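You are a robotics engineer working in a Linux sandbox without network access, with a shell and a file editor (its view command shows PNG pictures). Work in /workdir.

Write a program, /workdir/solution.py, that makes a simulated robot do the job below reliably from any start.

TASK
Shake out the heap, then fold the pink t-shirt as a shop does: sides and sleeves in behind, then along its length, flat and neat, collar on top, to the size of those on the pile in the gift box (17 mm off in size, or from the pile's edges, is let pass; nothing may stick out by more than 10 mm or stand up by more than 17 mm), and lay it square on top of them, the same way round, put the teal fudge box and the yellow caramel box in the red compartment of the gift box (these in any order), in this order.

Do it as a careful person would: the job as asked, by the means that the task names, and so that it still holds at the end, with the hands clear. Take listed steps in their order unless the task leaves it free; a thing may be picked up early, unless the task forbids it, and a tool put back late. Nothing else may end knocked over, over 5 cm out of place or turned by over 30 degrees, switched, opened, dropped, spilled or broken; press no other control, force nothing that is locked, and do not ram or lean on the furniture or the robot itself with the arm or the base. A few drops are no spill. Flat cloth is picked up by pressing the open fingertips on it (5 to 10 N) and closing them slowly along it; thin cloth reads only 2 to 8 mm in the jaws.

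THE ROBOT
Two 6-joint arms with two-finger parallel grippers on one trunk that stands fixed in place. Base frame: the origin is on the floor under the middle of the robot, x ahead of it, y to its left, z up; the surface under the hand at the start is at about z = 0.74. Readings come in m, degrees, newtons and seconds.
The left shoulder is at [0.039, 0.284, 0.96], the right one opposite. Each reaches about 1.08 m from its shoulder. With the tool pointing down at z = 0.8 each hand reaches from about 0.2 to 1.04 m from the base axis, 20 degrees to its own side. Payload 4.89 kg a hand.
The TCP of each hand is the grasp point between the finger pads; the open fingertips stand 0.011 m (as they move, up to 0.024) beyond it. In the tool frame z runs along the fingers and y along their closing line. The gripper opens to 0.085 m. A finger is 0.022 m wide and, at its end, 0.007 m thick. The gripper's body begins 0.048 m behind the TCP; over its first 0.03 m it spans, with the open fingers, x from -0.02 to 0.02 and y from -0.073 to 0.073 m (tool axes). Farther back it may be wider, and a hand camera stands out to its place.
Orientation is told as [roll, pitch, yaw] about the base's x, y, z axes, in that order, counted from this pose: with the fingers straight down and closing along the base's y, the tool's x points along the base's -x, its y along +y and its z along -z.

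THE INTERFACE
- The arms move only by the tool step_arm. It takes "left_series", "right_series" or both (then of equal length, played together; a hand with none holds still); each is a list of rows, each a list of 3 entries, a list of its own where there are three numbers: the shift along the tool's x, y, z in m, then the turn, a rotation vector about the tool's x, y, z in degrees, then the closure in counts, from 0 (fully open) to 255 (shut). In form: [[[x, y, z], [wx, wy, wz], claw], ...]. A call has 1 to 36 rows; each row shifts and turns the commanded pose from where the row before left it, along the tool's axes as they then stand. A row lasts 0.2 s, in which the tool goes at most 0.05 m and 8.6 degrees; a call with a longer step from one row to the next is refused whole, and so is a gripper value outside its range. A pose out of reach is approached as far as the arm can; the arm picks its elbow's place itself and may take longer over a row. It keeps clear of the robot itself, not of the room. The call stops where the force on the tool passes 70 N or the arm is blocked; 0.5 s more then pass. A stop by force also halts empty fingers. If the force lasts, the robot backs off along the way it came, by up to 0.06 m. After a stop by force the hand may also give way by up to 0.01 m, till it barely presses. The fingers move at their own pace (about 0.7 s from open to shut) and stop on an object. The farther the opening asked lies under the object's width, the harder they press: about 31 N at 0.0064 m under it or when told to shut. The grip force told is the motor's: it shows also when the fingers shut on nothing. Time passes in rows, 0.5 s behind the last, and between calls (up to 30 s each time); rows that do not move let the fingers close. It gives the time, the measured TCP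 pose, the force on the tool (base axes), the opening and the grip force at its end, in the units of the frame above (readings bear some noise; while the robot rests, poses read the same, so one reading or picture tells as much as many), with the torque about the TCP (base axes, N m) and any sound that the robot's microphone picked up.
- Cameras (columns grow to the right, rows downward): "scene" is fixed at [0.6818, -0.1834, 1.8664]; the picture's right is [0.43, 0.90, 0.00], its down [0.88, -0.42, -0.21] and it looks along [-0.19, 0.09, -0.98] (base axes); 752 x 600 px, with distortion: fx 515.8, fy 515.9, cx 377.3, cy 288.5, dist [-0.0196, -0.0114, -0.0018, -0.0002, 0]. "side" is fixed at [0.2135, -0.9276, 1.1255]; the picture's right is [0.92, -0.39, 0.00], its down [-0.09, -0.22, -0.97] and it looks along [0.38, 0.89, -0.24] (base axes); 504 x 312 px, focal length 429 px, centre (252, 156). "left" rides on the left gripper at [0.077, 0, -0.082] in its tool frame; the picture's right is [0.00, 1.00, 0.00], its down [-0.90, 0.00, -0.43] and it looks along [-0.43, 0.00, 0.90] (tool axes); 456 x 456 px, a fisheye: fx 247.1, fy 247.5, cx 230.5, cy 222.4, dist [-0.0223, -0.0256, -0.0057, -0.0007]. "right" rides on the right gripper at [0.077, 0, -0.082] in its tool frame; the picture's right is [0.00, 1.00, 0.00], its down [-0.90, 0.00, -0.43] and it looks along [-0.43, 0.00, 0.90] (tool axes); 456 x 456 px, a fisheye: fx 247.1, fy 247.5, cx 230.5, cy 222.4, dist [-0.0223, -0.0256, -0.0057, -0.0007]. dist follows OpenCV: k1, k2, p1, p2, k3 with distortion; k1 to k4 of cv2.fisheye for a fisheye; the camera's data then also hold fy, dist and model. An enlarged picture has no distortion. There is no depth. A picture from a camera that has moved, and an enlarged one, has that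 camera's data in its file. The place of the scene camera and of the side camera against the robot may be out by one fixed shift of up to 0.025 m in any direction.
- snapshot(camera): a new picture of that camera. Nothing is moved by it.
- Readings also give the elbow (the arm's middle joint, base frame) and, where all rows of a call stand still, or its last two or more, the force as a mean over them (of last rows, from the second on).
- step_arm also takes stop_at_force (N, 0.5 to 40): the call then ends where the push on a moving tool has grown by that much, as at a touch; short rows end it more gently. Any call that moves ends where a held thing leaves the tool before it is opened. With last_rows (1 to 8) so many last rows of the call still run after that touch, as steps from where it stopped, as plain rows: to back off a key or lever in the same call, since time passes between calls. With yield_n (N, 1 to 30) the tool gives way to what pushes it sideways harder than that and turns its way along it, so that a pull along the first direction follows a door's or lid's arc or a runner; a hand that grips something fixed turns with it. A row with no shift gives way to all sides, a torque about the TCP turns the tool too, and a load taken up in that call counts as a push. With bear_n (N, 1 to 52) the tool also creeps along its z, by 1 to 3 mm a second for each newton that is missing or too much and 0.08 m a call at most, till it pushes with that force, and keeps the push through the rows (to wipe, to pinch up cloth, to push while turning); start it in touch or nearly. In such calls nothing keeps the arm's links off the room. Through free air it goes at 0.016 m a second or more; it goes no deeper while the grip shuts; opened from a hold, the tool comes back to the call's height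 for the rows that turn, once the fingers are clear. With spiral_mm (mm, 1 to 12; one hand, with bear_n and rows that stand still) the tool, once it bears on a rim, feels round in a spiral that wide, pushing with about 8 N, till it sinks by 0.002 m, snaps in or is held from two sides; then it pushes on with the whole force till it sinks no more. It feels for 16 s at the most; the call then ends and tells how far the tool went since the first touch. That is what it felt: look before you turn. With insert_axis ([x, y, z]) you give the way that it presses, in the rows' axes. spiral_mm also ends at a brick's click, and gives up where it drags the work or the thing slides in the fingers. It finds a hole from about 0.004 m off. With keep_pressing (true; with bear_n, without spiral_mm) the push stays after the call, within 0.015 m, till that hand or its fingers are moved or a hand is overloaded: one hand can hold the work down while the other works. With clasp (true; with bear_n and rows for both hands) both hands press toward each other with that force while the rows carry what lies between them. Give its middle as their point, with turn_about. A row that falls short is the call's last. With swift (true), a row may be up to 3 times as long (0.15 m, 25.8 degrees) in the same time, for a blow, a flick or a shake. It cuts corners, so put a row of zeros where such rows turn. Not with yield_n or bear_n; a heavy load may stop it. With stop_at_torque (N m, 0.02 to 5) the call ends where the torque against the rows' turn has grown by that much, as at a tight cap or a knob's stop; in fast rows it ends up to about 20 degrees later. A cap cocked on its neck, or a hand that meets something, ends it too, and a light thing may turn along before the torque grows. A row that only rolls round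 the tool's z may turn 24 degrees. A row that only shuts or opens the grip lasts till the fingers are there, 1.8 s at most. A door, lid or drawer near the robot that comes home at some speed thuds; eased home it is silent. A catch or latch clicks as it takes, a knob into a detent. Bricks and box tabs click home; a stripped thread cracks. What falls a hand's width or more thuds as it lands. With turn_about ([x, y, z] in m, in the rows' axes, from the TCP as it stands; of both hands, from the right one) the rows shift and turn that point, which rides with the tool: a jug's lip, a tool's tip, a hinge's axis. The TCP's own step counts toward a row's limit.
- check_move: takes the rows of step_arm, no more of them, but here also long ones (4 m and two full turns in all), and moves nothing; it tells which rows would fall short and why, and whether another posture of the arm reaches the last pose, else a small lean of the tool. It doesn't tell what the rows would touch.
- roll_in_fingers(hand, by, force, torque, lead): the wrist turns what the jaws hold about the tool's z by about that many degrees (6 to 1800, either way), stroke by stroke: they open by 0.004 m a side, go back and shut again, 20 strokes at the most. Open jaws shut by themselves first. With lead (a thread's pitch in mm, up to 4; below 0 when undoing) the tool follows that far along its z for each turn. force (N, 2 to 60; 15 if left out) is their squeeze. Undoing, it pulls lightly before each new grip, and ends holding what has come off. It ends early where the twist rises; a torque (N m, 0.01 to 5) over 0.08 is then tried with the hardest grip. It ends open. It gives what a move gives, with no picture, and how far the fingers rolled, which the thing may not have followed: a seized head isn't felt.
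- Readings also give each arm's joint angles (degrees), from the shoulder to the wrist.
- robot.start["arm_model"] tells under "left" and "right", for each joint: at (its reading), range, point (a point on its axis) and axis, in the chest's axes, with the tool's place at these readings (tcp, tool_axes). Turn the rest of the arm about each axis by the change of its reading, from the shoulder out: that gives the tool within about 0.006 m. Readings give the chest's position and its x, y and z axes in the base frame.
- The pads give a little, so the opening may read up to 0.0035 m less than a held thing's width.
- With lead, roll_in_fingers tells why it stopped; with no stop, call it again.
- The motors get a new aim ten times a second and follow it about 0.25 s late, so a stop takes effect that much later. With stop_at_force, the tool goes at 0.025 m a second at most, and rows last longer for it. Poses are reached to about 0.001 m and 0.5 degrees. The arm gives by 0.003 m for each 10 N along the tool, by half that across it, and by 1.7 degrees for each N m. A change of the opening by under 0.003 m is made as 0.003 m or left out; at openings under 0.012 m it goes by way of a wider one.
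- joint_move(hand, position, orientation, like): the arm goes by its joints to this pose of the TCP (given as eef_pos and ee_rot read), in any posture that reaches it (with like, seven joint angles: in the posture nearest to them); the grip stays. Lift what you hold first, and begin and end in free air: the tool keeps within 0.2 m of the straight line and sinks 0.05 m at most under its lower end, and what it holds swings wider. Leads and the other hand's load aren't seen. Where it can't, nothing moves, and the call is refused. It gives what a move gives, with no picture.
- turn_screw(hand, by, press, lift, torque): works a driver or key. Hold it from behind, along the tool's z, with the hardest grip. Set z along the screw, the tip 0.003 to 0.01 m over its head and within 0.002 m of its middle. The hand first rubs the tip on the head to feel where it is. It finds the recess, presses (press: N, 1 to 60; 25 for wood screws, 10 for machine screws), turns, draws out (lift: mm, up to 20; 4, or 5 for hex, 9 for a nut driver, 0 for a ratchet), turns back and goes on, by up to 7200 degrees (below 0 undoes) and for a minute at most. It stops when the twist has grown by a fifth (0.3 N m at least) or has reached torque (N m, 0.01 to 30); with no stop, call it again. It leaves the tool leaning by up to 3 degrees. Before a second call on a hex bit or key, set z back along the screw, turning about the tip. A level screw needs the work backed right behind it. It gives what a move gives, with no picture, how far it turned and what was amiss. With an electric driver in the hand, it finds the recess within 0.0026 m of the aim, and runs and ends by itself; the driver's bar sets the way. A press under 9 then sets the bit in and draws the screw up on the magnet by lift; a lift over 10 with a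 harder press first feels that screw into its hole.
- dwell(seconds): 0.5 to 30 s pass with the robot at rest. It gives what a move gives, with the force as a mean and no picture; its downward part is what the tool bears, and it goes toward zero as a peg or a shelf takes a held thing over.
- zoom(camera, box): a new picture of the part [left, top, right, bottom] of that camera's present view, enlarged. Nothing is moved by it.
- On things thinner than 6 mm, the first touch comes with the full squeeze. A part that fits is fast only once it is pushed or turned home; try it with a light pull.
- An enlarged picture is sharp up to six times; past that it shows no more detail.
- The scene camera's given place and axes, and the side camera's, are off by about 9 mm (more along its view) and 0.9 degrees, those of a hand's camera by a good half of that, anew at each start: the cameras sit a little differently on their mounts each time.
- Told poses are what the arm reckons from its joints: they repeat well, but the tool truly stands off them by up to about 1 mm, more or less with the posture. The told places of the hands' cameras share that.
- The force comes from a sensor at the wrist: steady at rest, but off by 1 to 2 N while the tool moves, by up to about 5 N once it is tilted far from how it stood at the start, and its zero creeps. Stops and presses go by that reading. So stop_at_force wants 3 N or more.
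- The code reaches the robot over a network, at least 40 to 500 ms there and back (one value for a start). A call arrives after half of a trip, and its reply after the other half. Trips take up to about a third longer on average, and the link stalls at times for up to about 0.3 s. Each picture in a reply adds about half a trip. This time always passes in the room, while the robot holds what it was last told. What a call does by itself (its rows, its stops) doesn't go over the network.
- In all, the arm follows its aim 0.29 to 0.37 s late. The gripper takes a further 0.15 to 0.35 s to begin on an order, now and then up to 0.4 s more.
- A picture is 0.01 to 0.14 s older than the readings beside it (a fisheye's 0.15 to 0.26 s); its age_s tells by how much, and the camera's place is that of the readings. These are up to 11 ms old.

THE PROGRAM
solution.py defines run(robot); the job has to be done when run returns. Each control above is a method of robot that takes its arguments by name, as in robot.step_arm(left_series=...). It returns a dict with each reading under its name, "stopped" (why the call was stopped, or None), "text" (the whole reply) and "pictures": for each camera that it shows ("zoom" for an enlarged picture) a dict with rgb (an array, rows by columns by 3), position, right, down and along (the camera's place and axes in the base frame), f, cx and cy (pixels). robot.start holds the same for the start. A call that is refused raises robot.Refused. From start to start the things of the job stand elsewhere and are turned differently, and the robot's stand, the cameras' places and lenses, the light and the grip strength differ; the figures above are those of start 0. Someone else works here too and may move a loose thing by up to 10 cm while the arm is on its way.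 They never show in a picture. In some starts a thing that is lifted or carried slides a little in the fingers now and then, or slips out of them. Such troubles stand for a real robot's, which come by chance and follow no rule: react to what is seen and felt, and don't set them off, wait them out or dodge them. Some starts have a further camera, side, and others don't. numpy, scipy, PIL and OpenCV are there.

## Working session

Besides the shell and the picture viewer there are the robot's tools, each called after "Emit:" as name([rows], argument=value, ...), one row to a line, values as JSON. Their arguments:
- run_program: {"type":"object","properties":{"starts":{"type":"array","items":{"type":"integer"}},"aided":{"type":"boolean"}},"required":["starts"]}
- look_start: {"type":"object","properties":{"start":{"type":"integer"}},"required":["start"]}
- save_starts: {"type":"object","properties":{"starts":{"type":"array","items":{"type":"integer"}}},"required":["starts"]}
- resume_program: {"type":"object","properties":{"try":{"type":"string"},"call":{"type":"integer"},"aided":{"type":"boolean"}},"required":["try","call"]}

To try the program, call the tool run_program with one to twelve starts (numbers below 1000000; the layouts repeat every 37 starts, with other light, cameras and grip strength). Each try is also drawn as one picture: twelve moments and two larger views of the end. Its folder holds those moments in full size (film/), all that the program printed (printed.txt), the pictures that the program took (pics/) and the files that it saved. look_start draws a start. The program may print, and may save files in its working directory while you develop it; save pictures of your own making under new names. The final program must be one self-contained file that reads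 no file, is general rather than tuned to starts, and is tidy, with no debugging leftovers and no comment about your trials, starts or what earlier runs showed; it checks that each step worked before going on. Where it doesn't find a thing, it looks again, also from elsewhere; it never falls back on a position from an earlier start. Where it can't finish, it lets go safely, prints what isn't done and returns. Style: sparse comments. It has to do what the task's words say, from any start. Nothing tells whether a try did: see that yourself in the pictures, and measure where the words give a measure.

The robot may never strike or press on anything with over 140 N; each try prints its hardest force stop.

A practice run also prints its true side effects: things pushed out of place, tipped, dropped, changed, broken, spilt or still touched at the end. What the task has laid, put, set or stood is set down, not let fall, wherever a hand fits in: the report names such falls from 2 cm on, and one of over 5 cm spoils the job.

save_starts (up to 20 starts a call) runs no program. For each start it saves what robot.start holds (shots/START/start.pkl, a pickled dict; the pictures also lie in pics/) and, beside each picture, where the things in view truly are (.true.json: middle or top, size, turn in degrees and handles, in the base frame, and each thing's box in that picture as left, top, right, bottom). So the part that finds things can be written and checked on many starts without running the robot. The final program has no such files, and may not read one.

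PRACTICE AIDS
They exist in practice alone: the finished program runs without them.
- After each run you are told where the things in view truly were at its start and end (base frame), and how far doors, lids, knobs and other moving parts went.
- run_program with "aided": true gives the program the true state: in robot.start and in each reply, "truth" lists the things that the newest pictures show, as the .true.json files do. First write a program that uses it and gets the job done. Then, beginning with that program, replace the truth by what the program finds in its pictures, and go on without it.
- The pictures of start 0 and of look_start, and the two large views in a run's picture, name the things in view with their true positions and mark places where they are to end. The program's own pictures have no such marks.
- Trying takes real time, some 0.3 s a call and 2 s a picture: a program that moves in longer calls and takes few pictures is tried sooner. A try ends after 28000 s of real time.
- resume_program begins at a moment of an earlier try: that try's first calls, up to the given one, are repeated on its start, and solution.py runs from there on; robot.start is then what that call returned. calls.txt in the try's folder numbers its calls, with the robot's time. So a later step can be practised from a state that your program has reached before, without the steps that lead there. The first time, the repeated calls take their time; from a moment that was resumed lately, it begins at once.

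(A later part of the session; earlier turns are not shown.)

```bash
cd /workdir && cat src/50_shirt.py
```

```text
class Folder:
    """Shakes the shirt out, folds it face down on the bench, and lays it on the pile."""

    TRIES = 12
    CUFF_SCORE = -5.0

    def __init__(self, site):
        self.site, self.arms, self.eyes, self.bench = site, site.arms, site.eyes, site.bench
        self.middle = site.heap
        self.next_corner = None
        self.fussy = True

    def work(self):
        steps = (self.take_up, self.shake_by_one_cuff, self.take_second_cuff, self.shake_by_both_cuffs, self.smooth,
                 self.fold_left, self.fold_right, self.fold_length, self.lay_on_pile, self.square_up)
        for tries_left in reversed(range(self.TRIES)):
            self.fussy = tries_left > 4
            try:
                for step in steps:
                    self.repeat_if_missed(step)
                return
            except Setback as setback:
                self.put_down()
                if not tries_left:
                    raise
                print(f"Shaking the shirt out again: {setback}.")

    @staticmethod
    def repeat_if_missed(step):
        for _ in range(2):
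            try:
                return step()
            except Missed:
                pass
        return step()

    def holding(self, hands):
        return all(self.arms.opening(h) > 0.0008 for h in hands)

    def pinch(self, grips, opening=0.04, force=7.0, z=TABLE + 0.003, high=0.08):
        """Presses the open fingertips on the cloth and shuts them; a grip is a place, a yaw and a lean."""
        arms = self.arms

        def above(height):
            return {h: arms.tips_at(h, place, z + height, yaw, lean, opening).after(Pose(claw=claw_for(opening)))
                    for h, (place, yaw, lean) in grips.items()}

        arms.travel(above(high))
        arms.go(in_step([above(0.03), above(0.008), above(0.0)]))
        if any(norm(arms.tips(h)[:2] - grips[h][0]) > 0.012 or arms.tips(h)[2] > z + 0.04 for h in grips):
            self.let_go(grips)
            raise Missed("a hand didn't get to the cloth")
        arms.work_claws(grips, [SHUT], bear_n=force)
        if not self.holding(grips):
            self.let_go(grips)
            raise Missed("the fingers closed on nothing")

    def carry(self, stages, **options):
        done = self.arms.go(in_step(stages), **options)
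        if not self.holding(stages[0]):
            raise Setback("the shirt slipped")
        if not done and "stop_at_force" not in options:
            raise Setback("an arm was stopped")

    def let_go(self, hands, opening=0.04, wipe=(0.0, 0.0)):
        """Opens the fingers and draws them off; with wipe, they first brush the pinched edge down that way."""
        arms, ways = self.arms, {}
        arms.work_claws(hands, [claw_for(opening)])
        for h in hands:
            here = arms.pose(h)
            ends = [here.p + share * np.append(wipe, 0.0) for share in (1, 0.75, 0.5, 0.25)]
            p = next((end for end in ends if norm(arms.reaching(h, end, here.lean)) < 45), here.p)
            back = p - 0.03 * arms.axes(h)[:, 2]
            ways[h] = [Pose(p), Pose(back), Pose(back + 0.045 * UP)]
        arms.go(ways)

    def put_down(self):
        """Lays whatever the hands still hold out on the bench."""
        arms, at = self.arms, self.site.at
        hands = [h for h in HANDS if arms.claw[h] == SHUT]
        held = [h for h in hands if self.holding([h])]
        if any(arms.position(h)[2] > TABLE + 0.08 or not self.site.on_bench(arms.position(h)) for h in held):
            lifted = {h: Pose(np.append(arms.position(h)[:2], TABLE + 0.5)) for h in held}
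            if len(held) == 2:
                half = norm(arms.position("left") - arms.position("right")) / 2
                arms.go(in_step([lifted] + [{h: Pose(at(u, side * half, height)) for h, side in zip(HANDS, (1, -1))}
                                            for u, height in ((0.35, 0.45), (0.1, 0.04))]))
            else:
                (hand, other), side = (HANDS, 1) if held == ["left"] else (HANDS[::-1], -1)
                arms.travel({other: arms.parked(other).after(Pose(claw=0))})
                arms.go({hand: [lifted[hand], Pose(at(0.22, -0.1 * side, 0.55), None, (0, 0)), Pose(at(0.22, 0.2 * side, 0.04))]})
                hands = held
            self.middle, self.next_corner = self.bench.at(0.22), -self.bench.left
        if hands:
            self.let_go(hands)

    def left_aside(self):
        v = max(0.42, self.bench.of(self.middle)[1] + 0.35)
        return {"left": Pose(self.site.at(0.15, v, 0.3), self.bench.yaw, (0, 0), 0)}

    def see(self, z=TABLE + 0.005, height=0.5):
        """A picture of the shirt from straight above, and its outline."""
        for _ in range(3):
            view = self.eyes.look("right", self.middle - 0.045 * self.bench.along, height, self.bench.yaw, self.left_aside())
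            outline = find_cloth(view, self.middle, 0.45, z=z)
            if outline is None:
                outline = self.eyes.search(lambda seen: find_cloth(seen, *Site.WHOLE_TABLE), "the shirt")
            expected, self.middle = self.middle, (outline.min(0) + outline.max(0)) / 2
            if norm(self.middle - expected) < 0.1:
                break
        return view, outline

    def take_up(self):
        """Takes a cuff in the right hand; failing that, the corner that stands out farthest."""
        site, arms, z = self.site, self.arms, TABLE + 0.002
        views, site.heap_views = site.heap_views, []
        sightings = [(view, find_cloth(view, self.middle, 0.3, z=z)) for view in views]
        sightings = [s for s in sightings if s[1] is not None] or [self.see(z, 0.42)]
        score, cuff, side = max((find_cuff(*s, z) for s in sightings), key=lambda found: found[0])
        outline, way = sightings[-1][1], self.next_corner
        for _ in range(3):
            if way is not None or score < 0 or not self.within_reach(cuff.origin):
                break
            view = self.eyes.look("right", cuff.at(-0.06), 0.34, cuff.yaw, {"left": arms.parked("left")})
            outline, expected = find_cloth(view, cuff.at(-0.08), 0.35, z=z), cuff
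            if outline is None:
                raise Missed("the shirt has gone")
            score, cuff, side = find_cuff(view, outline, z)
            if score >= self.CUFF_SCORE and norm(expected.origin - cuff.origin) < 0.015:
                yaw = arms.yaw_for("right", cuff.origin, cuff.yaw)
                return self.pinch({"right": (cuff.at(-0.024, 0.023 * side), yaw, (0, 0))}, high=0.14)
        arms.travel({"left": arms.parked("left")})
        clear = np.array([p for p in outline[::3] if self.within_reach(p)])
        if len(clear) < 10:
            return self.take_from_box(outline)
        away = np.linalg.norm(clear - outline.mean(0), axis=1) if way is None else clear @ way
        self.pinch_tip("right", clear[np.argmax(away)], outline, 0)

    def within_reach(self, place):
        return self.site.on_bench(place) and norm(place - self.arms.base["right"][:2]) < 0.98

    def take_from_box(self, outline):
        pile = self.site.pile
        place = pile.at(*np.clip(pile.of(outline.mean(0)) - 0.06, -0.07, 0.07))
        yaw = self.arms.arm_bearing("right", place)
        self.pinch({"right": (place, yaw, (0, 0))}, z=PILE_TOP + 0.01, high=0.12)

    def pinch_tip(self, hand, tip, outline, turn):
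        outward = tip - outline[np.linalg.norm(outline - tip, axis=1) < 0.06].mean(0)
        yaw = self.arms.yaw_for(hand, tip, bearing(outward) + turn)
        self.pinch({hand: (tip - 0.008 * unit(outward), yaw, (0, 0))}, high=0.14)

    def shake_by_one_cuff(self):
        """Shakes the shirt and lays it across the bench, which leaves the other sleeve on top at its far end."""
        at, u = self.site.at, 0.25
        self.next_corner = None
        top = at(u, 0.03, 0.62)
        way = [Pose(self.arms.position("right") + 0.2 * UP), Pose(top, self.bench.yaw - 90, (0, 0))]
        way += [Pose(top - 0.1 * UP), Pose(top)] * 3 + [Pose(), Pose()]
        self.carry([{"right": pose} for pose in way], step=0.101, turn=14.0)
        self.middle = self.bench.at(u - 0.03)
        self.carry([{"right": Pose(at(*place))} for place in
                    ((u, 0.16, 0.6), (u - 0.01, 0.13, 0.48), (u - 0.06, -0.25, 0.08), (u - 0.06, -0.31, 0.05))])

    def take_second_cuff(self, any_corner=True):
        arms, z = self.arms, TABLE + 0.01
        view = self.eyes.look("left", self.middle + 0.14 * self.bench.left - 0.04 * self.bench.along, 0.4, self.bench.yaw)
        outline = find_cloth(view, self.middle, 0.4, z=z)
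        if outline is None:
            raise Setback("the shirt isn't where it was laid")
        held, self.next_corner = arms.position("right")[:2], self.bench.left
        away = np.linalg.norm(outline - held, axis=1)
        score, cuff, _ = find_cuff(view, outline, z)
        if score >= self.CUFF_SCORE and norm(cuff.origin - held) > 0.38:
            top = np.sign(cuff.left @ (cuff.origin - held))
            self.pinch({"left": (cuff.at(-0.008, 0.012 * top), arms.yaw_for("left", cuff.origin, cuff.yaw + 180), (0, 0))})
        elif any_corner and away.max() > 0.42:
            self.pinch_tip("left", outline[np.argmax(away)], outline, 180)
        else:
            raise Setback("its other cuff isn't to be seen")

    def spread(self, u, height, half):
        return {h: Pose(self.site.at(u, side * half, height), self.bench.yaw - 90, (0, 0)) for h, side in zip(HANDS, (1, -1))}

    def shake_by_both_cuffs(self):
        """Shakes the shirt, stretched between the hands, and lays it down with its hem away from the robot."""
        arms, u = self.arms, 0.22
        for _ in range(3):
            half = min(0.205, norm(arms.position("left") - arms.position("right")) / 2)
            self.carry([{h: Pose(arms.position(h) + 0.15 * UP) for h in HANDS}, self.spread(u, 0.47, half)], step=0.06)
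            self.carry([self.spread(u, 0.47, 0.27)], stop_at_force=3)
            span = norm(arms.position("left") - arms.position("right"))
            half, by_cuffs = span / 2 - 0.006, span < CUFF_SPAN + 0.013
            end = self.site.shoulder_line if by_cuffs else 0.08
            self.carry([self.spread(u, height, half) for height in (0.39, 0.49, 0.39, 0.49, 0.49)], step=0.11)
            self.carry([self.spread(end + du, height, half) for du, height in ((0.4, 0.42), (0.38, 0.36), (0.06, 0.06), (0.0, 0.03))])
            self.middle = self.bench.at(end + 0.15)
            if by_cuffs:
                return self.let_go(HANDS)
            self.let_go(["left"])
            self.repeat_if_missed(lambda: self.take_second_cuff(False))
        raise Setback("it doesn't hang by both cuffs")

    def smooth(self):
        """Lifts the shirt by its hem and draws it out to its full length, which unrolls the shoulders and sleeves."""
        view, outline = self.see()
        corners = hem_corners(outline, self.bench)
        hem = Frame(np.mean(corners, 0), bearing(corners[0] - corners[1]) - 90)
        half = norm(corners[0] - corners[1]) / 2 - 0.018
        if not 0.12 < half < 0.15 or abs(wrap(hem.yaw - self.bench.yaw)) > 25:
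            raise Setback("its hem doesn't lie open")
        self.pinch({h: (hem.at(-0.015, side * half), hem.yaw - 90, (0, 0)) for h, side in zip(HANDS, (1, -1))})

        def holding(frame, u, height):
            return {h: self.arms.tips_at(h, frame.at(u, side * (half + 0.001)), TABLE + height, frame.yaw - 90)
                    for h, side in zip(HANDS, (1, -1))}

        u = self.site.shoulder_line
        if self.site.shallow:
            way = ((u + 0.1, 0.2), (u + 0.04, 0.39), (-0.11, 0.43), (-0.11, 0.43), (-0.08, 0.37), (0.3, 0.035), (0.41, 0.03), (0.43, 0.008))
        else:
            way = ((u + 0.085, 0.2), (u - 0.025, 0.27), (u - 0.025, 0.27), (u + 0.275, 0.035), (u + 0.52, 0.03), (u + 0.53, 0.008))
        self.middle = self.bench.at(way[-1][0] - 0.2)
        self.carry([holding(hem, -0.02, 0.04)] + [holding(self.bench, *place) for place in way])
        self.let_go(HANDS, wipe=0.03 * self.bench.along)

    def see_body(self, width, z=TABLE + 0.005):
        """Checks that the shirt lies at full length and about that wide."""
        view, outline = self.see(z)
        face_up = print_area(view, outline, TABLE) > 0.0025
        self.next_corner = self.bench.left if face_up else -self.bench.left
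        if face_up:
            raise Setback("it lies face up")
        body = body_of(outline, self.bench)
        if body is None or abs(body.length - SHIRT_LENGTH) > 0.025 or abs(body.width - width) > 0.025:
            raise Setback("it doesn't lie flat")
        return body, outline

    def fold_left(self):
        self.eyes.true_height("right", self.middle, TABLE + 0.004, 0.3, self.bench.yaw, self.left_aside())
        self.fold_side(*self.see_body(0.32), 1)

    def fold_right(self):
        self.fold_side(*self.see_body(0.152 + self.site.pile.width / 2), -1)

    taper = (-0.010, -0.012)

    def fold_side(self, body, outline, side):
        """Lays a side and its sleeve over the back, a little farther at the hem, so that the chest will cover it."""
        out, opening = side * body.left, 0.03
        u, v = body.of(outline).T
        corner = farthest(outline, body.along + out) - 0.022 * body.along - 0.011 * out
        cuff = farthest(outline, out) - 0.02 * out
        hem_hand, cuff_hand = HANDS[::side]
        arcs, t = {}, np.linspace(0, 1, 9)[:, None]
        for h, place, extra, steep, land in ((hem_hand, corner, self.taper[0], 1.0, 0.008),
                                             (cuff_hand, cuff, self.taper[1], 0.8, 0.01 if side > 0 else 0.02)):
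            width, level = self.site.pile.width + extra, np.clip(body.of(place)[0], -0.3, -0.05)
            line = width / 2 if side > 0 else width - v[np.abs(u - level) < 0.02].max()
            reach = (place - body.origin) @ out - line
            radius = reach - opening / 2 * np.minimum(1, 3 * t)
            arcs[h] = np.c_[place + (radius * np.cos(np.pi * t) - reach) * out,
                            TABLE + steep * radius * np.sin(np.pi * t) + 0.004 + (land - 0.004) * t]
        grips = self.fold_grips(arcs, body.yaw)
        self.pinch({h: (arcs[h][0, :2], *grips[h]) for h in HANDS}, opening)
        self.carry([{h: self.arms.tips_at(h, arcs[h][k], arcs[h][k, 2], *grips[h]) for h in HANDS} for k in range(1, 9)], step=0.04)
        self.let_go(HANDS, 0.035, -0.025 * out)
        self.middle = self.middle - 0.07 * out

    def fold_grips(self, arcs, yaw):
        """For two hands' arcs, the least turned and leaned grips with which the arms reach and keep apart."""
        arms, choices = self.arms, {}
        for h, arc in arcs.items():
            choices[h] = []
            for turn in (0, 15, -15, 30, -30, 45, -45):
                for way in (yaw + turn, yaw + turn + 180):
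                    way = arms.yaw_for(h, arc[0], way)
                    for tilt in (0, 12, -12, 24, -24, 33, -33, 40, -40):
                        lean = tilt * heading(way)
                        places = [fingertips_at(p, p[2], way, lean) for p in (arc[0], arc[0] + 0.08 * UP, arc[4], arc[8] + 0.08 * UP)]
                        off = abs(way - arms.arm_bearing(h, arc[0]))
                        if off < 150 and all(arms.fits(h, p, lean) for p in places):
                            bodies = [arms.body(h, p, orientation(way, lean)) for p in places]
                            choices[h].append((turn ** 2 + tilt ** 2 + off, way, lean, bodies))
        pairs = sorted(((a, b) for a in choices["left"] for b in choices["right"]), key=lambda ab: ab[0][0] + ab[1][0])
        for margin in (0.045, 0.025):
            for pair in pairs:
                if all(apart(a, b) > margin for a, b in zip(pair[0][3], pair[1][3])):
                    return {h: choice[1:3] for h, choice in zip(HANDS, pair)}
        raise Setback("the arms can't both get at it")

    def pair(self, frame, u, z, half):
        """Both hands side by side, leaning apart, their fingertips either side of a frame's middle line."""
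        return {h: self.arms.tips_at(h, frame.at(u, side * half), z, frame.yaw - 90 * side, -15 * side * frame.left)
                for h, side in zip(HANDS, (1, -1))}

    def pinch_across(self, grip, half, opening, z):
        self.pinch({h: (grip.at(0, side * half), grip.yaw - 90 * side, -15 * side * grip.left)
                    for h, side in zip(HANDS, (1, -1))}, opening, 10.0, z)

    def fold_length(self):
        """Lays the collar's half over the hem's, first drawing the strip nearer where the reach asks for it."""
        outline = self.see_body(self.site.pile.width - 0.012, TABLE + 0.008)[1]
        strip = squared(outline, self.bench)
        if self.fussy and sticking_out(outline, strip) > 0.014:
            raise Setback("something sticks out of the folded sides")
        half, inset = 0.068, 0.034
        grip = Frame(strip.at(inset - strip.length / 2), strip.yaw)
        self.pinch_across(grip, half, 0.04, TABLE + 0.006)
        radius = self.site.pile.length - inset + self.length_gain
        pull = np.clip(1.3 * (norm(grip.at(2 * radius) - self.arms.base["left"][:2]) - 0.93), 0, 0.14)
        way = [(-0.005, 0.02), (-pull, 0.02)] if pull > 0.02 else []
        crease = radius + (way[-1][0] if way else 0)
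        for t in np.linspace(0.1, 1, 10):
            way.append((crease - (radius - 0.025 * min(1, 2 * t)) * np.cos(np.pi * t),
                        0.008 + 0.02 * t + 0.75 * (radius - 0.025) * np.sin(np.pi * t)))
        self.middle = grip.at(crease + 0.11)
        self.carry([self.pair(grip, u, TABLE + height, half + 0.001) for u, height in way], step=0.04)
        self.let_go(HANDS, 0.035, 0.04 * strip.along)

    length_gain = 0.004

    def see_bundle(self, view, outline, frame, z):
        """Checks that the shirt lies print up, folded to the pile's size."""
        pile, bundle = self.site.pile, squared(outline, frame)
        allowed = 0.013 if self.fussy else 0.025
        if print_area(view, outline, z) < 0.0015 or sticking_out(outline, bundle) > allowed:
            raise Setback("it isn't folded neatly")
        if max(abs(bundle.length - pile.length), abs(bundle.width - pile.width)) > allowed + 0.002:
            raise Setback("it isn't folded to size")
        return bundle

    def lay_on_pile(self):
        self.site.measure_pile()
        z, self.next_corner = TABLE + 0.018, None
        view, outline = self.see(z, 0.42)
        self.move_bundle(self.see_bundle(view, outline, self.bench, z), TABLE)

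    def move_bundle(self, bundle, z):
        """Lifts the folded shirt by its fold, lets its collar down on the pile's far end, and lays it back from there."""
        pile, half = self.site.pile, 0.064
        grip = Frame(bundle.at(0.017 - bundle.length / 2), bundle.yaw)
        self.pinch_across(grip, half, 0.05, z + 0.006)
        hanging = bundle.length - 0.025
        self.middle = bundle.origin
        self.carry([self.pair(grip, 0.03, z + 0.07, half), self.pair(grip, 0.15, z + 0.21, half),
                    self.pair(grip, 0.17, PILE_TOP + hanging + 0.04, half)])
        self.middle = pile.origin
        start, end = bundle.length / 2 + 0.01, 0.025 - bundle.length / 2
        way = [(start, hanging + 0.04)] + [(start, hanging + 0.02)] * 3
        self.carry([self.pair(pile, u, PILE_TOP + height, half) for u, height in way], step=0.035)
        way = ((start - 0.015, hanging), (start - 0.065, hanging - 0.025), (end + 0.025, 0.05), (end, self.land))
        self.carry([self.pair(pile, u, PILE_TOP + height, half) for u, height in way], step=0.03)
        self.let_go(HANDS, 0.045, self.brush * pile.along)

    brush, land = 0.0, 0.015

    def square_up(self):
        """Checks the shirt against the pile's edges, and lays it anew where it is off."""
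        z = PILE_TOP + 0.018
        for tries_left in (2, 1, 0):
            view = self.site.follow_box()
            pile, outline = self.site.pile, find_cloth(view, self.site.pile.origin, 0.3, z=z)
            if outline is None:
                raise Setback("it isn't on the pile")
            bundle = self.see_bundle(view, outline, pile, z)
            u, v = pile.of(outline).T
            off = np.array([u.max(), -u.min(), v.max(), -v.min()]) - np.repeat([pile.length, pile.width], 2) / 2
            if off.max() < 0.009 and off.min() > -0.014 and abs(bundle.yaw - pile.yaw) < 4:
                return
            if not tries_left:
                print(f"The shirt lies up to {1000 * np.abs(off).max():.0f} mm off the pile's edges.")
                return
            if norm(bundle.origin - pile.origin) > 0.04:
                raise Setback("it slid off the pile")
            self.move_bundle(bundle, PILE_TOP)
```

```bash
cd /workdir && cat src/10_motion.py src/20_vision.py
```

```text
import cv2
import numpy as np
from scipy import ndimage, optimize
from scipy.spatial import cKDTree
from scipy.spatial.transform import Rotation

HANDS = ("left", "right")
UP = np.array([0.0, 0.0, 1.0])
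TOOL_DOWN = np.diag([-1.0, 1.0, -1.0])
SHUT = 255
STRETCHED = 0.806

TABLE = 0.74
BOARD_TOP, BOX_FLOOR, PILE_TOP = TABLE + 0.008, TABLE + 0.012, TABLE + 0.052
CLEAR = TABLE + 0.17
SWEET_LENGTH, SWEET_WIDTH, SWEET_HEIGHT = 0.075, 0.036, 0.024
SHIRT_LENGTH, CUFF_SPAN = 0.43, 0.49


class Setback(Exception):
    """A step didn't work."""


class Missed(Setback):
    """A grasp took nothing, so the step can simply be tried again."""


def unit(v):
    v = np.asarray(v, float)
    return v / (np.linalg.norm(v) + 1e-12)


def norm(v):
    return float(np.linalg.norm(v))


def rms(v):
    return float(np.sqrt(np.mean(np.square(v))))


def bearing(v):
    return float(np.degrees(np.arctan2(v[1], v[0])))


def heading(deg):
    return np.array([np.cos(np.radians(deg)), np.sin(np.radians(deg))])


def perp(v):
    return np.array([-v[1], v[0]])


def wrap(deg, period=360.0):
    return (deg + period / 2) % period - period / 2


def first_found(results):
    return next((result for result in results if result is not None), None)


def in_step(stages):
    return {h: [stage[h] for stage in stages] for h in stages[0]}


def claw_for(opening):
    return int(np.clip(round(SHUT * (1 - opening / 0.0852)), 0, SHUT))


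def tip_length(opening):
    return 0.0239 - 2.5 * max(opening - 0.012, 0.0) ** 2


def orientation(yaw, lean):
    """Tool axes for a yaw and a lean: the way, and by how many degrees, the fingers point off the vertical."""
    tilt = Rotation.from_rotvec([lean[1], -lean[0], 0.0], degrees=True)
    return (tilt * Rotation.from_euler("z", yaw, degrees=True)).as_matrix() @ TOOL_DOWN


def fingertips_at(place, z, yaw, lean, opening=0.004):
    """Where the TCP is when the fingertips stand over a place with their lowest corner at height z."""
    axes = orientation(yaw, lean)
    corner = max(np.abs(axes[2]) @ (0.011, opening / 2 + 0.005, 0.0), np.abs(axes[2]) @ (0.02, 0.05 + opening / 4, -0.05))
    return np.append(place[:2], z + corner) - tip_length(opening) * axes[:, 2]


def apart(a, b):
    """The least room between two sets of balls."""
    return float((np.linalg.norm(a[:, None, :3] - b[None, :, :3], axis=-1) - a[:, None, 3] - b[None, :, 3]).min())


class Pose:
    """A waypoint; what is None stays as it is."""

    def __init__(self, p=None, yaw=None, lean=None, claw=None):
        self.p = None if p is None else np.array(p, float)
        self.lean = None if lean is None else np.array(lean, float)
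        self.yaw, self.claw = yaw, claw

    def after(self, other):
        pairs = zip((self.p, self.yaw, self.lean, self.claw), (other.p, other.yaw, other.lean, other.claw))
        return Pose(*(old if new is None else new for new, old in pairs))


class Arms:
    def __init__(self, robot):
        self.robot = robot
        self.now = robot.start
        self.claw = {h: SHUT if self.now[h + "_grasp_force"] > 5 else claw_for(self.opening(h)) for h in HANDS}
        self.base = {"left": np.array([0.06, 0.42, 0.96]), "right": np.array([0.06, -0.42, 0.96])}

    def position(self, hand):
        return np.array(self.now[hand + "_eef_pos"])

    def axes(self, hand):
        return Rotation.from_euler("xyz", self.now[hand + "_ee_rot"], degrees=True).as_matrix() @ TOOL_DOWN

    def force(self, hand):
        return np.array(self.now[hand + "_ft_force"])

    def opening(self, hand):
        return self.now[hand + "_opening"]

    def arm_bearing(self, hand, p):
        d = p[:2] - self.base[hand][:2]
        offset = np.degrees(np.arcsin(min(1.0, 0.134 / max(norm(d), 1e-6))))
        return bearing(d) + (offset if hand == "left" else -offset)

    def pose(self, hand):
        p, axes = self.position(hand), self.axes(hand)
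        lean = unit(axes[:2, 2]) * np.degrees(np.arccos(np.clip(-axes[2, 2], -1, 1)))
        yaw = bearing((orientation(0, lean) @ TOOL_DOWN).T @ -axes[:, 0])
        middle = self.arm_bearing(hand, p - 0.242 * axes[:, 2])
        return Pose(p, middle + wrap(yaw - middle), lean, self.claw[hand])

    def wrist(self, hand, p, along):
        """The wrist's three joints, from the tool back to the forearm's end, and the step from the arm's plane inward."""
        last = p - 0.242 * along
        across = np.append(perp(heading(self.arm_bearing(hand, last))), 0.0)
        inward = across * (-0.134 if hand == "left" else 0.134)
        middle = last - 0.1 * unit(np.cross(along, across))
        return last, middle, middle - inward, inward

    def span(self, hand, p, lean):
        """Distance from shoulder to wrist that a pose asks of the arm."""
        return norm(self.wrist(hand, p, orientation(0, lean)[:, 2])[2] - self.base[hand])

    def body(self, hand, p, axes):
        """Balls (x, y, z, radius) that cover an arm."""
        last, middle, first, inward = self.wrist(hand, p, axes[:, 2])
        base = self.base[hand]
        span = min(norm(first - base), 0.816)
        way = unit(first - base)
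        foot = (0.425 ** 2 - 0.392 ** 2 + span ** 2) / (2 * span)
        elbow = base + foot * way + np.sqrt(max(0.425 ** 2 - foot ** 2, 0.0)) * unit(UP - way[2] * way)
        x, y, z = axes.T
        links = [(base + inward, elbow + inward, 0.06), (elbow + 1.1 * inward, elbow, 0.068), (elbow, first, 0.048),
                 (first, middle, 0.05), (middle, last + 0.2 * (last - middle), 0.048),
                 (last - 0.02 * z, p - 0.085 * z, 0.045), (p - 0.06 * z - 0.055 * y, p - 0.06 * z + 0.055 * y, 0.024),
                 (p - 0.09 * z, p - 0.09 * z + 0.077 * x, 0.026), (p - 0.02 * y, p + 0.02 * y, 0.02)]
        steps = np.linspace(0, 1, 9)[:, None]
        return np.vstack([np.c_[a + steps * (b - a), np.full(len(steps), r)] for a, b, r in links])

    def gap(self, tools):
        """The least room between the two arms, for a place and axes of each tool."""
        return apart(*(self.body(h, *tools[h]) for h in HANDS))

    def cramped(self, hand, p, lean):
        """Whether the wrist would come too near the arm's own foot."""
        wrist = p - 0.242 * orientation(0, lean)[:, 2]
        return norm(wrist[:2] - self.base[hand][:2]) < np.interp(p[2], [0.8, 0.9, 1.1], [0.29, 0.24, 0.21])

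    def fits(self, hand, p, lean):
        return self.span(hand, p, lean) <= STRETCHED and not self.cramped(hand, p, lean)

    def reaching(self, hand, p, lean=(0.0, 0.0)):
        """The lean nearest to the given one with which the arm reaches p."""
        lean = np.array(lean, float)
        if self.fits(hand, p, lean):
            return lean
        outward = unit(p[:2] - self.base[hand][:2])
        most = (-45.0 if self.cramped(hand, p, lean) else 80.0) * outward
        low, high = 0.0, 1.0
        for _ in range(9):
            mid = (low + high) / 2
            low, high = (low, mid) if self.fits(hand, p, lean + mid * (most - lean)) else (mid, high)
        return lean + high * (most - lean)

    def tips_at(self, hand, place, z, yaw, lean=(0.0, 0.0), opening=0.004):
        """The pose that brings the fingertips to height z over a place, leaning more where the reach asks for it."""
        for _ in range(2):
            lean = self.reaching(hand, fingertips_at(place, z, yaw, lean, opening), lean)
        return Pose(fingertips_at(place, z, yaw, lean, opening), yaw, lean)

    def tips(self, hand):
        return self.position(hand) + tip_length(self.opening(hand)) * self.axes(hand)[:, 2]

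    def yaw_for(self, hand, place, yaw, period=360.0):
        """The equivalent yaw nearest to the middle of the wrist's range."""
        middle = self.arm_bearing(hand, np.asarray(place))
        return middle + wrap(yaw - middle, period)

    def path(self, ways, step, turn):
        """Yields the tools' places and axes, and the claws, from row to row."""
        at = {h: self.pose(h) for h in ways}
        for i in range(max(len(w) for w in ways.values())):
            goal = {h: w[i].after(at[h]) if i < len(w) else at[h] for h, w in ways.items()}
            ends = {h: [self.reaching(h, q.p, q.lean) for q in (at[h], goal[h])] for h in ways}
            count = max(max(norm(goal[h].p - at[h].p) / step,
                            np.hypot(goal[h].yaw - at[h].yaw, norm(ends[h][1] - ends[h][0])) / turn) for h in ways)
            count = max(1, int(np.ceil(count - 1e-6)))
            for k in range(1, count + 1):
                t, tools = k / count, {}
                for h in ways:
                    p = at[h].p + t * (goal[h].p - at[h].p)
                    lean = self.reaching(h, p, ends[h][0] + t * (ends[h][1] - ends[h][0]))
                    tools[h] = (p, orientation(at[h].yaw + t * (goal[h].yaw - at[h].yaw), lean))
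                yield tools, {h: goal[h].claw for h in ways}
            at = goal

    def crowding(self, ways):
        """How much the arms lack of a safe gap between them, summed along the ways."""
        still = {h: (self.position(h), self.axes(h)) for h in HANDS}
        return sum(max(0.035 - self.gap({**still, **tools}), 0.0) ** 2 for tools, _ in self.path(ways, 0.04, 12.0))

    def rows(self, ways, step, turn):
        state = {h: (self.position(h) - self.give(h), self.axes(h)) for h in ways}
        series = {h: [] for h in ways}
        for tools, claws in self.path(ways, step, turn):
            self.append_rows(series, state, tools, claws, max(step, 0.048), max(turn, 8.2))
        return series

    @staticmethod
    def append_rows(series, state, targets, claws, longest, widest):
        turns = {h: Rotation.from_matrix(state[h][1].T @ axes) for h, (_, axes) in targets.items()}
        parts = max(max(norm(p - state[h][0]) / longest, np.degrees(turns[h].magnitude()) / widest)
                    for h, (p, _) in targets.items())
        parts = max(1, int(np.ceil(parts - 0.03)))
        for h, (p, _) in targets.items():
            shift, turn = (p - state[h][0]) / parts, turns[h].as_rotvec(degrees=True) / parts
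            for _ in range(parts):
                here, axes = state[h]
                series[h].append([(axes.T @ shift).tolist(), turn.tolist(), int(claws[h])])
                state[h] = (here + shift, axes @ Rotation.from_rotvec(turn, degrees=True).as_matrix())

    def give(self, hand):
        """How far a push from below holds the tool off its commanded place."""
        push = self.force(hand)[2]
        return UP * 0.0003 * push if push > 3 and self.axes(hand)[2, 2] < -0.8 else np.zeros(3)

    def play(self, series, **options):
        """Runs rows; False where a stop or the reach cut them short."""
        for first in range(0, len(next(iter(series.values()))), 36):
            part = {h: rows[first:first + 36] for h, rows in series.items()}
            self.now = self.robot.step_arm(**{h + "_series": rows for h, rows in part.items()}, **options)
            self.claw.update({h: rows[-1][2] for h, rows in part.items()})
            if self.now["stopped"] or "out of reach" in self.now["text"]:
                return False
        return True

    def go(self, ways, step=0.048, turn=8.0, **options):
        """Leads the hands through their waypoints, in step with each other."""
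        ways = {h: w if isinstance(w, list) else [w] for h, w in ways.items()}
        if step > 0.048 or turn > 8.2:
            options["swift"] = True
        return self.play(self.rows(ways, step, turn), **options)

    def work_claws(self, hands, claws, **options):
        return self.play({h: [[[0, 0, 0], [0, 0, 0], c] for c in claws] for h in hands}, **options)

    def routes(self, goals):
        """Ways to the goals above all that stands on the table: both hands at once, or one waiting for the other."""
        ways = {}
        for h, goal in goals.items():
            here = self.pose(h)
            goal = goal.after(here)
            floor = CLEAR if norm(goal.p[:2] - here.p[:2]) > 0.08 else 0.0
            over = np.append(goal.p[:2], max(goal.p[2], floor))
            ways[h] = [Pose(np.append(here.p[:2], max(here.p[2], floor))), Pose(over, goal.yaw, goal.lean, goal.claw), goal]
        routes = [ways]
        if len(ways) == 2:
            for first, second in (HANDS, HANDS[::-1]):
                (rise, over, goal), aside = ways[second], self.parked(second)
                for wait in (Pose(), Pose((aside.p + over.p) / 2, over.yaw, over.lean), aside):
                    routes.append({first: [*ways[first][:2], Pose(), ways[first][2]], second: [rise, wait, over, goal]})
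                routes.append({first: [ways[first][0], Pose(), *ways[first][1:], Pose()], second: [rise, aside, Pose(), over, goal]})
        return routes

    def travel(self, goals, settle=0):
        """Takes empty hands to their goals, clear of each other."""
        for attempt in range(3):
            routes = self.routes(goals)
            route = next((route for route in routes[attempt:] if self.crowding(route) < 1e-4), None)
            route = route or sorted(routes, key=self.crowding)[attempt % len(routes)]
            if self.go({h: way + [Pose()] * settle for h, way in route.items()}, step=0.11, turn=20.0):
                return True
            if "other arm" not in self.now["text"]:
                break
        return False

    def parked(self, hand):
        side = 1 if hand == "left" else -1
        return Pose([0.45, side * 0.5, 1.08], side * 20.0, (0, 0))


class View:
    """A picture with the camera that took it."""

    def __init__(self, picture):
        self.rgb = np.asarray(picture["rgb"])
        self.position = np.array(picture["position"], float)
        self.axes = np.array([picture[k] for k in ("right", "down", "along")], float).T
        self.focal = np.array([picture["f"], picture.get("fy", picture["f"])], float)
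        self.centre = np.array([picture["cx"], picture["cy"]], float)
        self.model, self.dist = picture.get("model"), picture.get("dist")

    def project(self, points):
        x, y, z = np.moveaxis((np.asarray(points, float) - self.position) @ self.axes, -1, 0)
        if self.model == "fisheye":
            r = np.hypot(x, y) + 1e-12
            angle = np.minimum(np.arctan2(r, z), 1.3)
            scale = angle * np.polyval([*self.dist[::-1], 1.0], angle ** 2) / r
            return np.stack([x * scale, y * scale], -1) * self.focal + self.centre
        x, y = x / np.maximum(z, 1e-3), y / np.maximum(z, 1e-3)
        if self.dist is not None:
            k1, k2, p1, p2, k3 = self.dist
            r2 = np.minimum(x * x + y * y, 1.5)
            scale = 1 + r2 * (k1 + r2 * (k2 + r2 * k3))
            x, y = x * scale + 2 * p1 * x * y + p2 * (r2 + 2 * x * x), y * scale + p1 * (r2 + 2 * y * y) + 2 * p2 * x * y
        return np.stack([x, y], -1) * self.focal + self.centre

    def plan(self, grid, z):
        """The picture as seen from straight above, true for what lies at height z; black where it has nothing."""
        at = self.project(grid.points(z)).astype(np.float32)
        return cv2.remap(self.rgb, at[..., 0], at[..., 1], cv2.INTER_LINEAR)

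    def tints(self, grid, z):
        """Plans of the log ratios red to green and blue to green, counted from the table's grey, and of brightness."""
        rgb = cv2.GaussianBlur(self.rgb.astype(np.float32), (0, 0), 0.6)
        logs = np.log(rgb + 8.0)
        red, blue, light = logs[..., 0] - logs[..., 1], logs[..., 2] - logs[..., 1], rgb.max(-1)
        grey = (np.abs(red) < 0.12) & (blue > -0.12) & (blue < 0.25) & (light > 80) & (light < 250)
        if grey.sum() > 200:
            red, blue = red - np.median(red[grey]), blue - np.median(blue[grey])
        at = self.project(grid.points(z)).astype(np.float32)
        return Tints(*(cv2.remap(layer, at[..., 0], at[..., 1], cv2.INTER_LINEAR) for layer in (red, blue, light)))


class Tints:
    def __init__(self, red, blue, light):
        self.red, self.blue, self.light = red, blue, light

    def pink(self):
        washed = (self.light >= 248) & (self.red > 0.08)
        return ((self.red > 0.19) | washed) & (self.red < 0.62) & (self.blue > -0.04) & (self.light > 45)

    def scarlet(self):
        return (self.red > 0.55) & (self.blue > -0.28) & (self.light > 55)

    def pale(self):
        return (np.abs(self.red) < 0.17) & (self.blue > -0.24) & (self.light > 85)

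    def teal(self):
        return (self.red < -0.25) & (self.light > 60)

    def yellow(self):
        return (self.blue + self.red < -0.3) & (self.blue < -0.35) & (self.red > -0.15) & (self.red < 0.35) & (self.light > 120)


class Grid:
    """A map of the table: rows run against the heading, columns to its right."""

    def __init__(self, centre, half, cell, yaw=0.0):
        self.centre, self.cell = np.array(centre[:2], float), cell
        self.shape = tuple(int(round(2 * h / cell)) + 1 for h in np.broadcast_to(half, 2))
        self.axes = -np.array([perp(heading(yaw)), heading(yaw)])
        self.middle = (np.array(self.shape[::-1]) - 1) / 2

    def place(self, pixels):
        return self.centre + (np.asarray(pixels, float) - self.middle) @ self.axes * self.cell

    def pixel(self, places):
        return (np.asarray(places, float)[..., :2] - self.centre) @ self.axes.T / self.cell + self.middle

    def points(self, z):
        rows, columns = np.mgrid[:self.shape[0], :self.shape[1]]
        return np.dstack([self.place(np.dstack([columns, rows])), np.broadcast_to(z, self.shape)])

    def disc(self, radius):
        size = 2 * max(1, int(round(radius / self.cell))) + 1
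        return cv2.getStructuringElement(cv2.MORPH_ELLIPSE, (size, size))

    def opened(self, mask, radius):
        return cv2.morphologyEx(mask.astype(np.uint8), cv2.MORPH_OPEN, self.disc(radius)) > 0

    def closed(self, mask, radius):
        return cv2.morphologyEx(mask.astype(np.uint8), cv2.MORPH_CLOSE, self.disc(radius)) > 0

    def grown(self, mask, radius):
        return cv2.dilate(mask.astype(np.uint8), self.disc(radius)) > 0

    def blobs(self, mask, least, most=np.inf):
        """The connected parts with an area in that range, largest first, their holes filled."""
        labels = ndimage.label(mask)[0]
        areas = np.bincount(labels.ravel())[1:] * self.cell ** 2
        return [ndimage.binary_fill_holes(labels == i + 1) for i in np.argsort(-areas) if least <= areas[i] <= most]

    def centroid(self, mask):
        return self.place(ndimage.center_of_mass(mask)[::-1])

    def outline(self, mask):
        contours = cv2.findContours(mask.astype(np.uint8), cv2.RETR_EXTERNAL, cv2.CHAIN_APPROX_NONE)[0]
        return self.place(max(contours, key=cv2.contourArea)[:, 0])


class Frame:
    """A place and heading on the table: u runs along the heading, v to its left."""

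    def __init__(self, origin, yaw, length=0.0, width=0.0):
        self.origin, self.yaw, self.length, self.width = np.array(origin[:2], float), yaw, length, width
        self.along, self.left = heading(yaw), perp(heading(yaw))

    def at(self, u, v=0.0):
        return self.origin + u * self.along + v * self.left

    def of(self, places):
        return (np.asarray(places)[..., :2] - self.origin) @ np.array([self.along, self.left]).T


def rectangle(points, facing):
    """The least rectangle round the points; its long side heads within a quarter turn of facing."""
    centre, (length, width), yaw = cv2.minAreaRect((points * 1000).astype(np.float32))
    if width > length:
        length, width, yaw = width, length, yaw + 90
    return Frame(np.array(centre) / 1000, facing + wrap(yaw - facing, 180), length / 1000, width / 1000)


def squared(outline, frame, band=(-0.35, 0.3)):
    """The frame turned onto the outline's midline within a band of its length, and set round the outline."""
    for _ in range(2):
        u, v = frame.of(outline).T
        stations = np.linspace(*band, 12) * np.ptp(u) + (u.min() + u.max()) / 2
        middles = [(v[near].min() + v[near].max()) / 2 for near in np.abs(u - stations[:, None]) < 0.004]
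        frame = Frame(frame.origin, frame.yaw + np.degrees(np.arctan(np.polyfit(stations, middles, 1)[0])))
    low, high = frame.of(outline).min(0), frame.of(outline).max(0)
    return Frame(frame.at(*(low + high) / 2), frame.yaw, *(high - low))


def farthest(points, way):
    return points[np.argmax(points @ way)]
```

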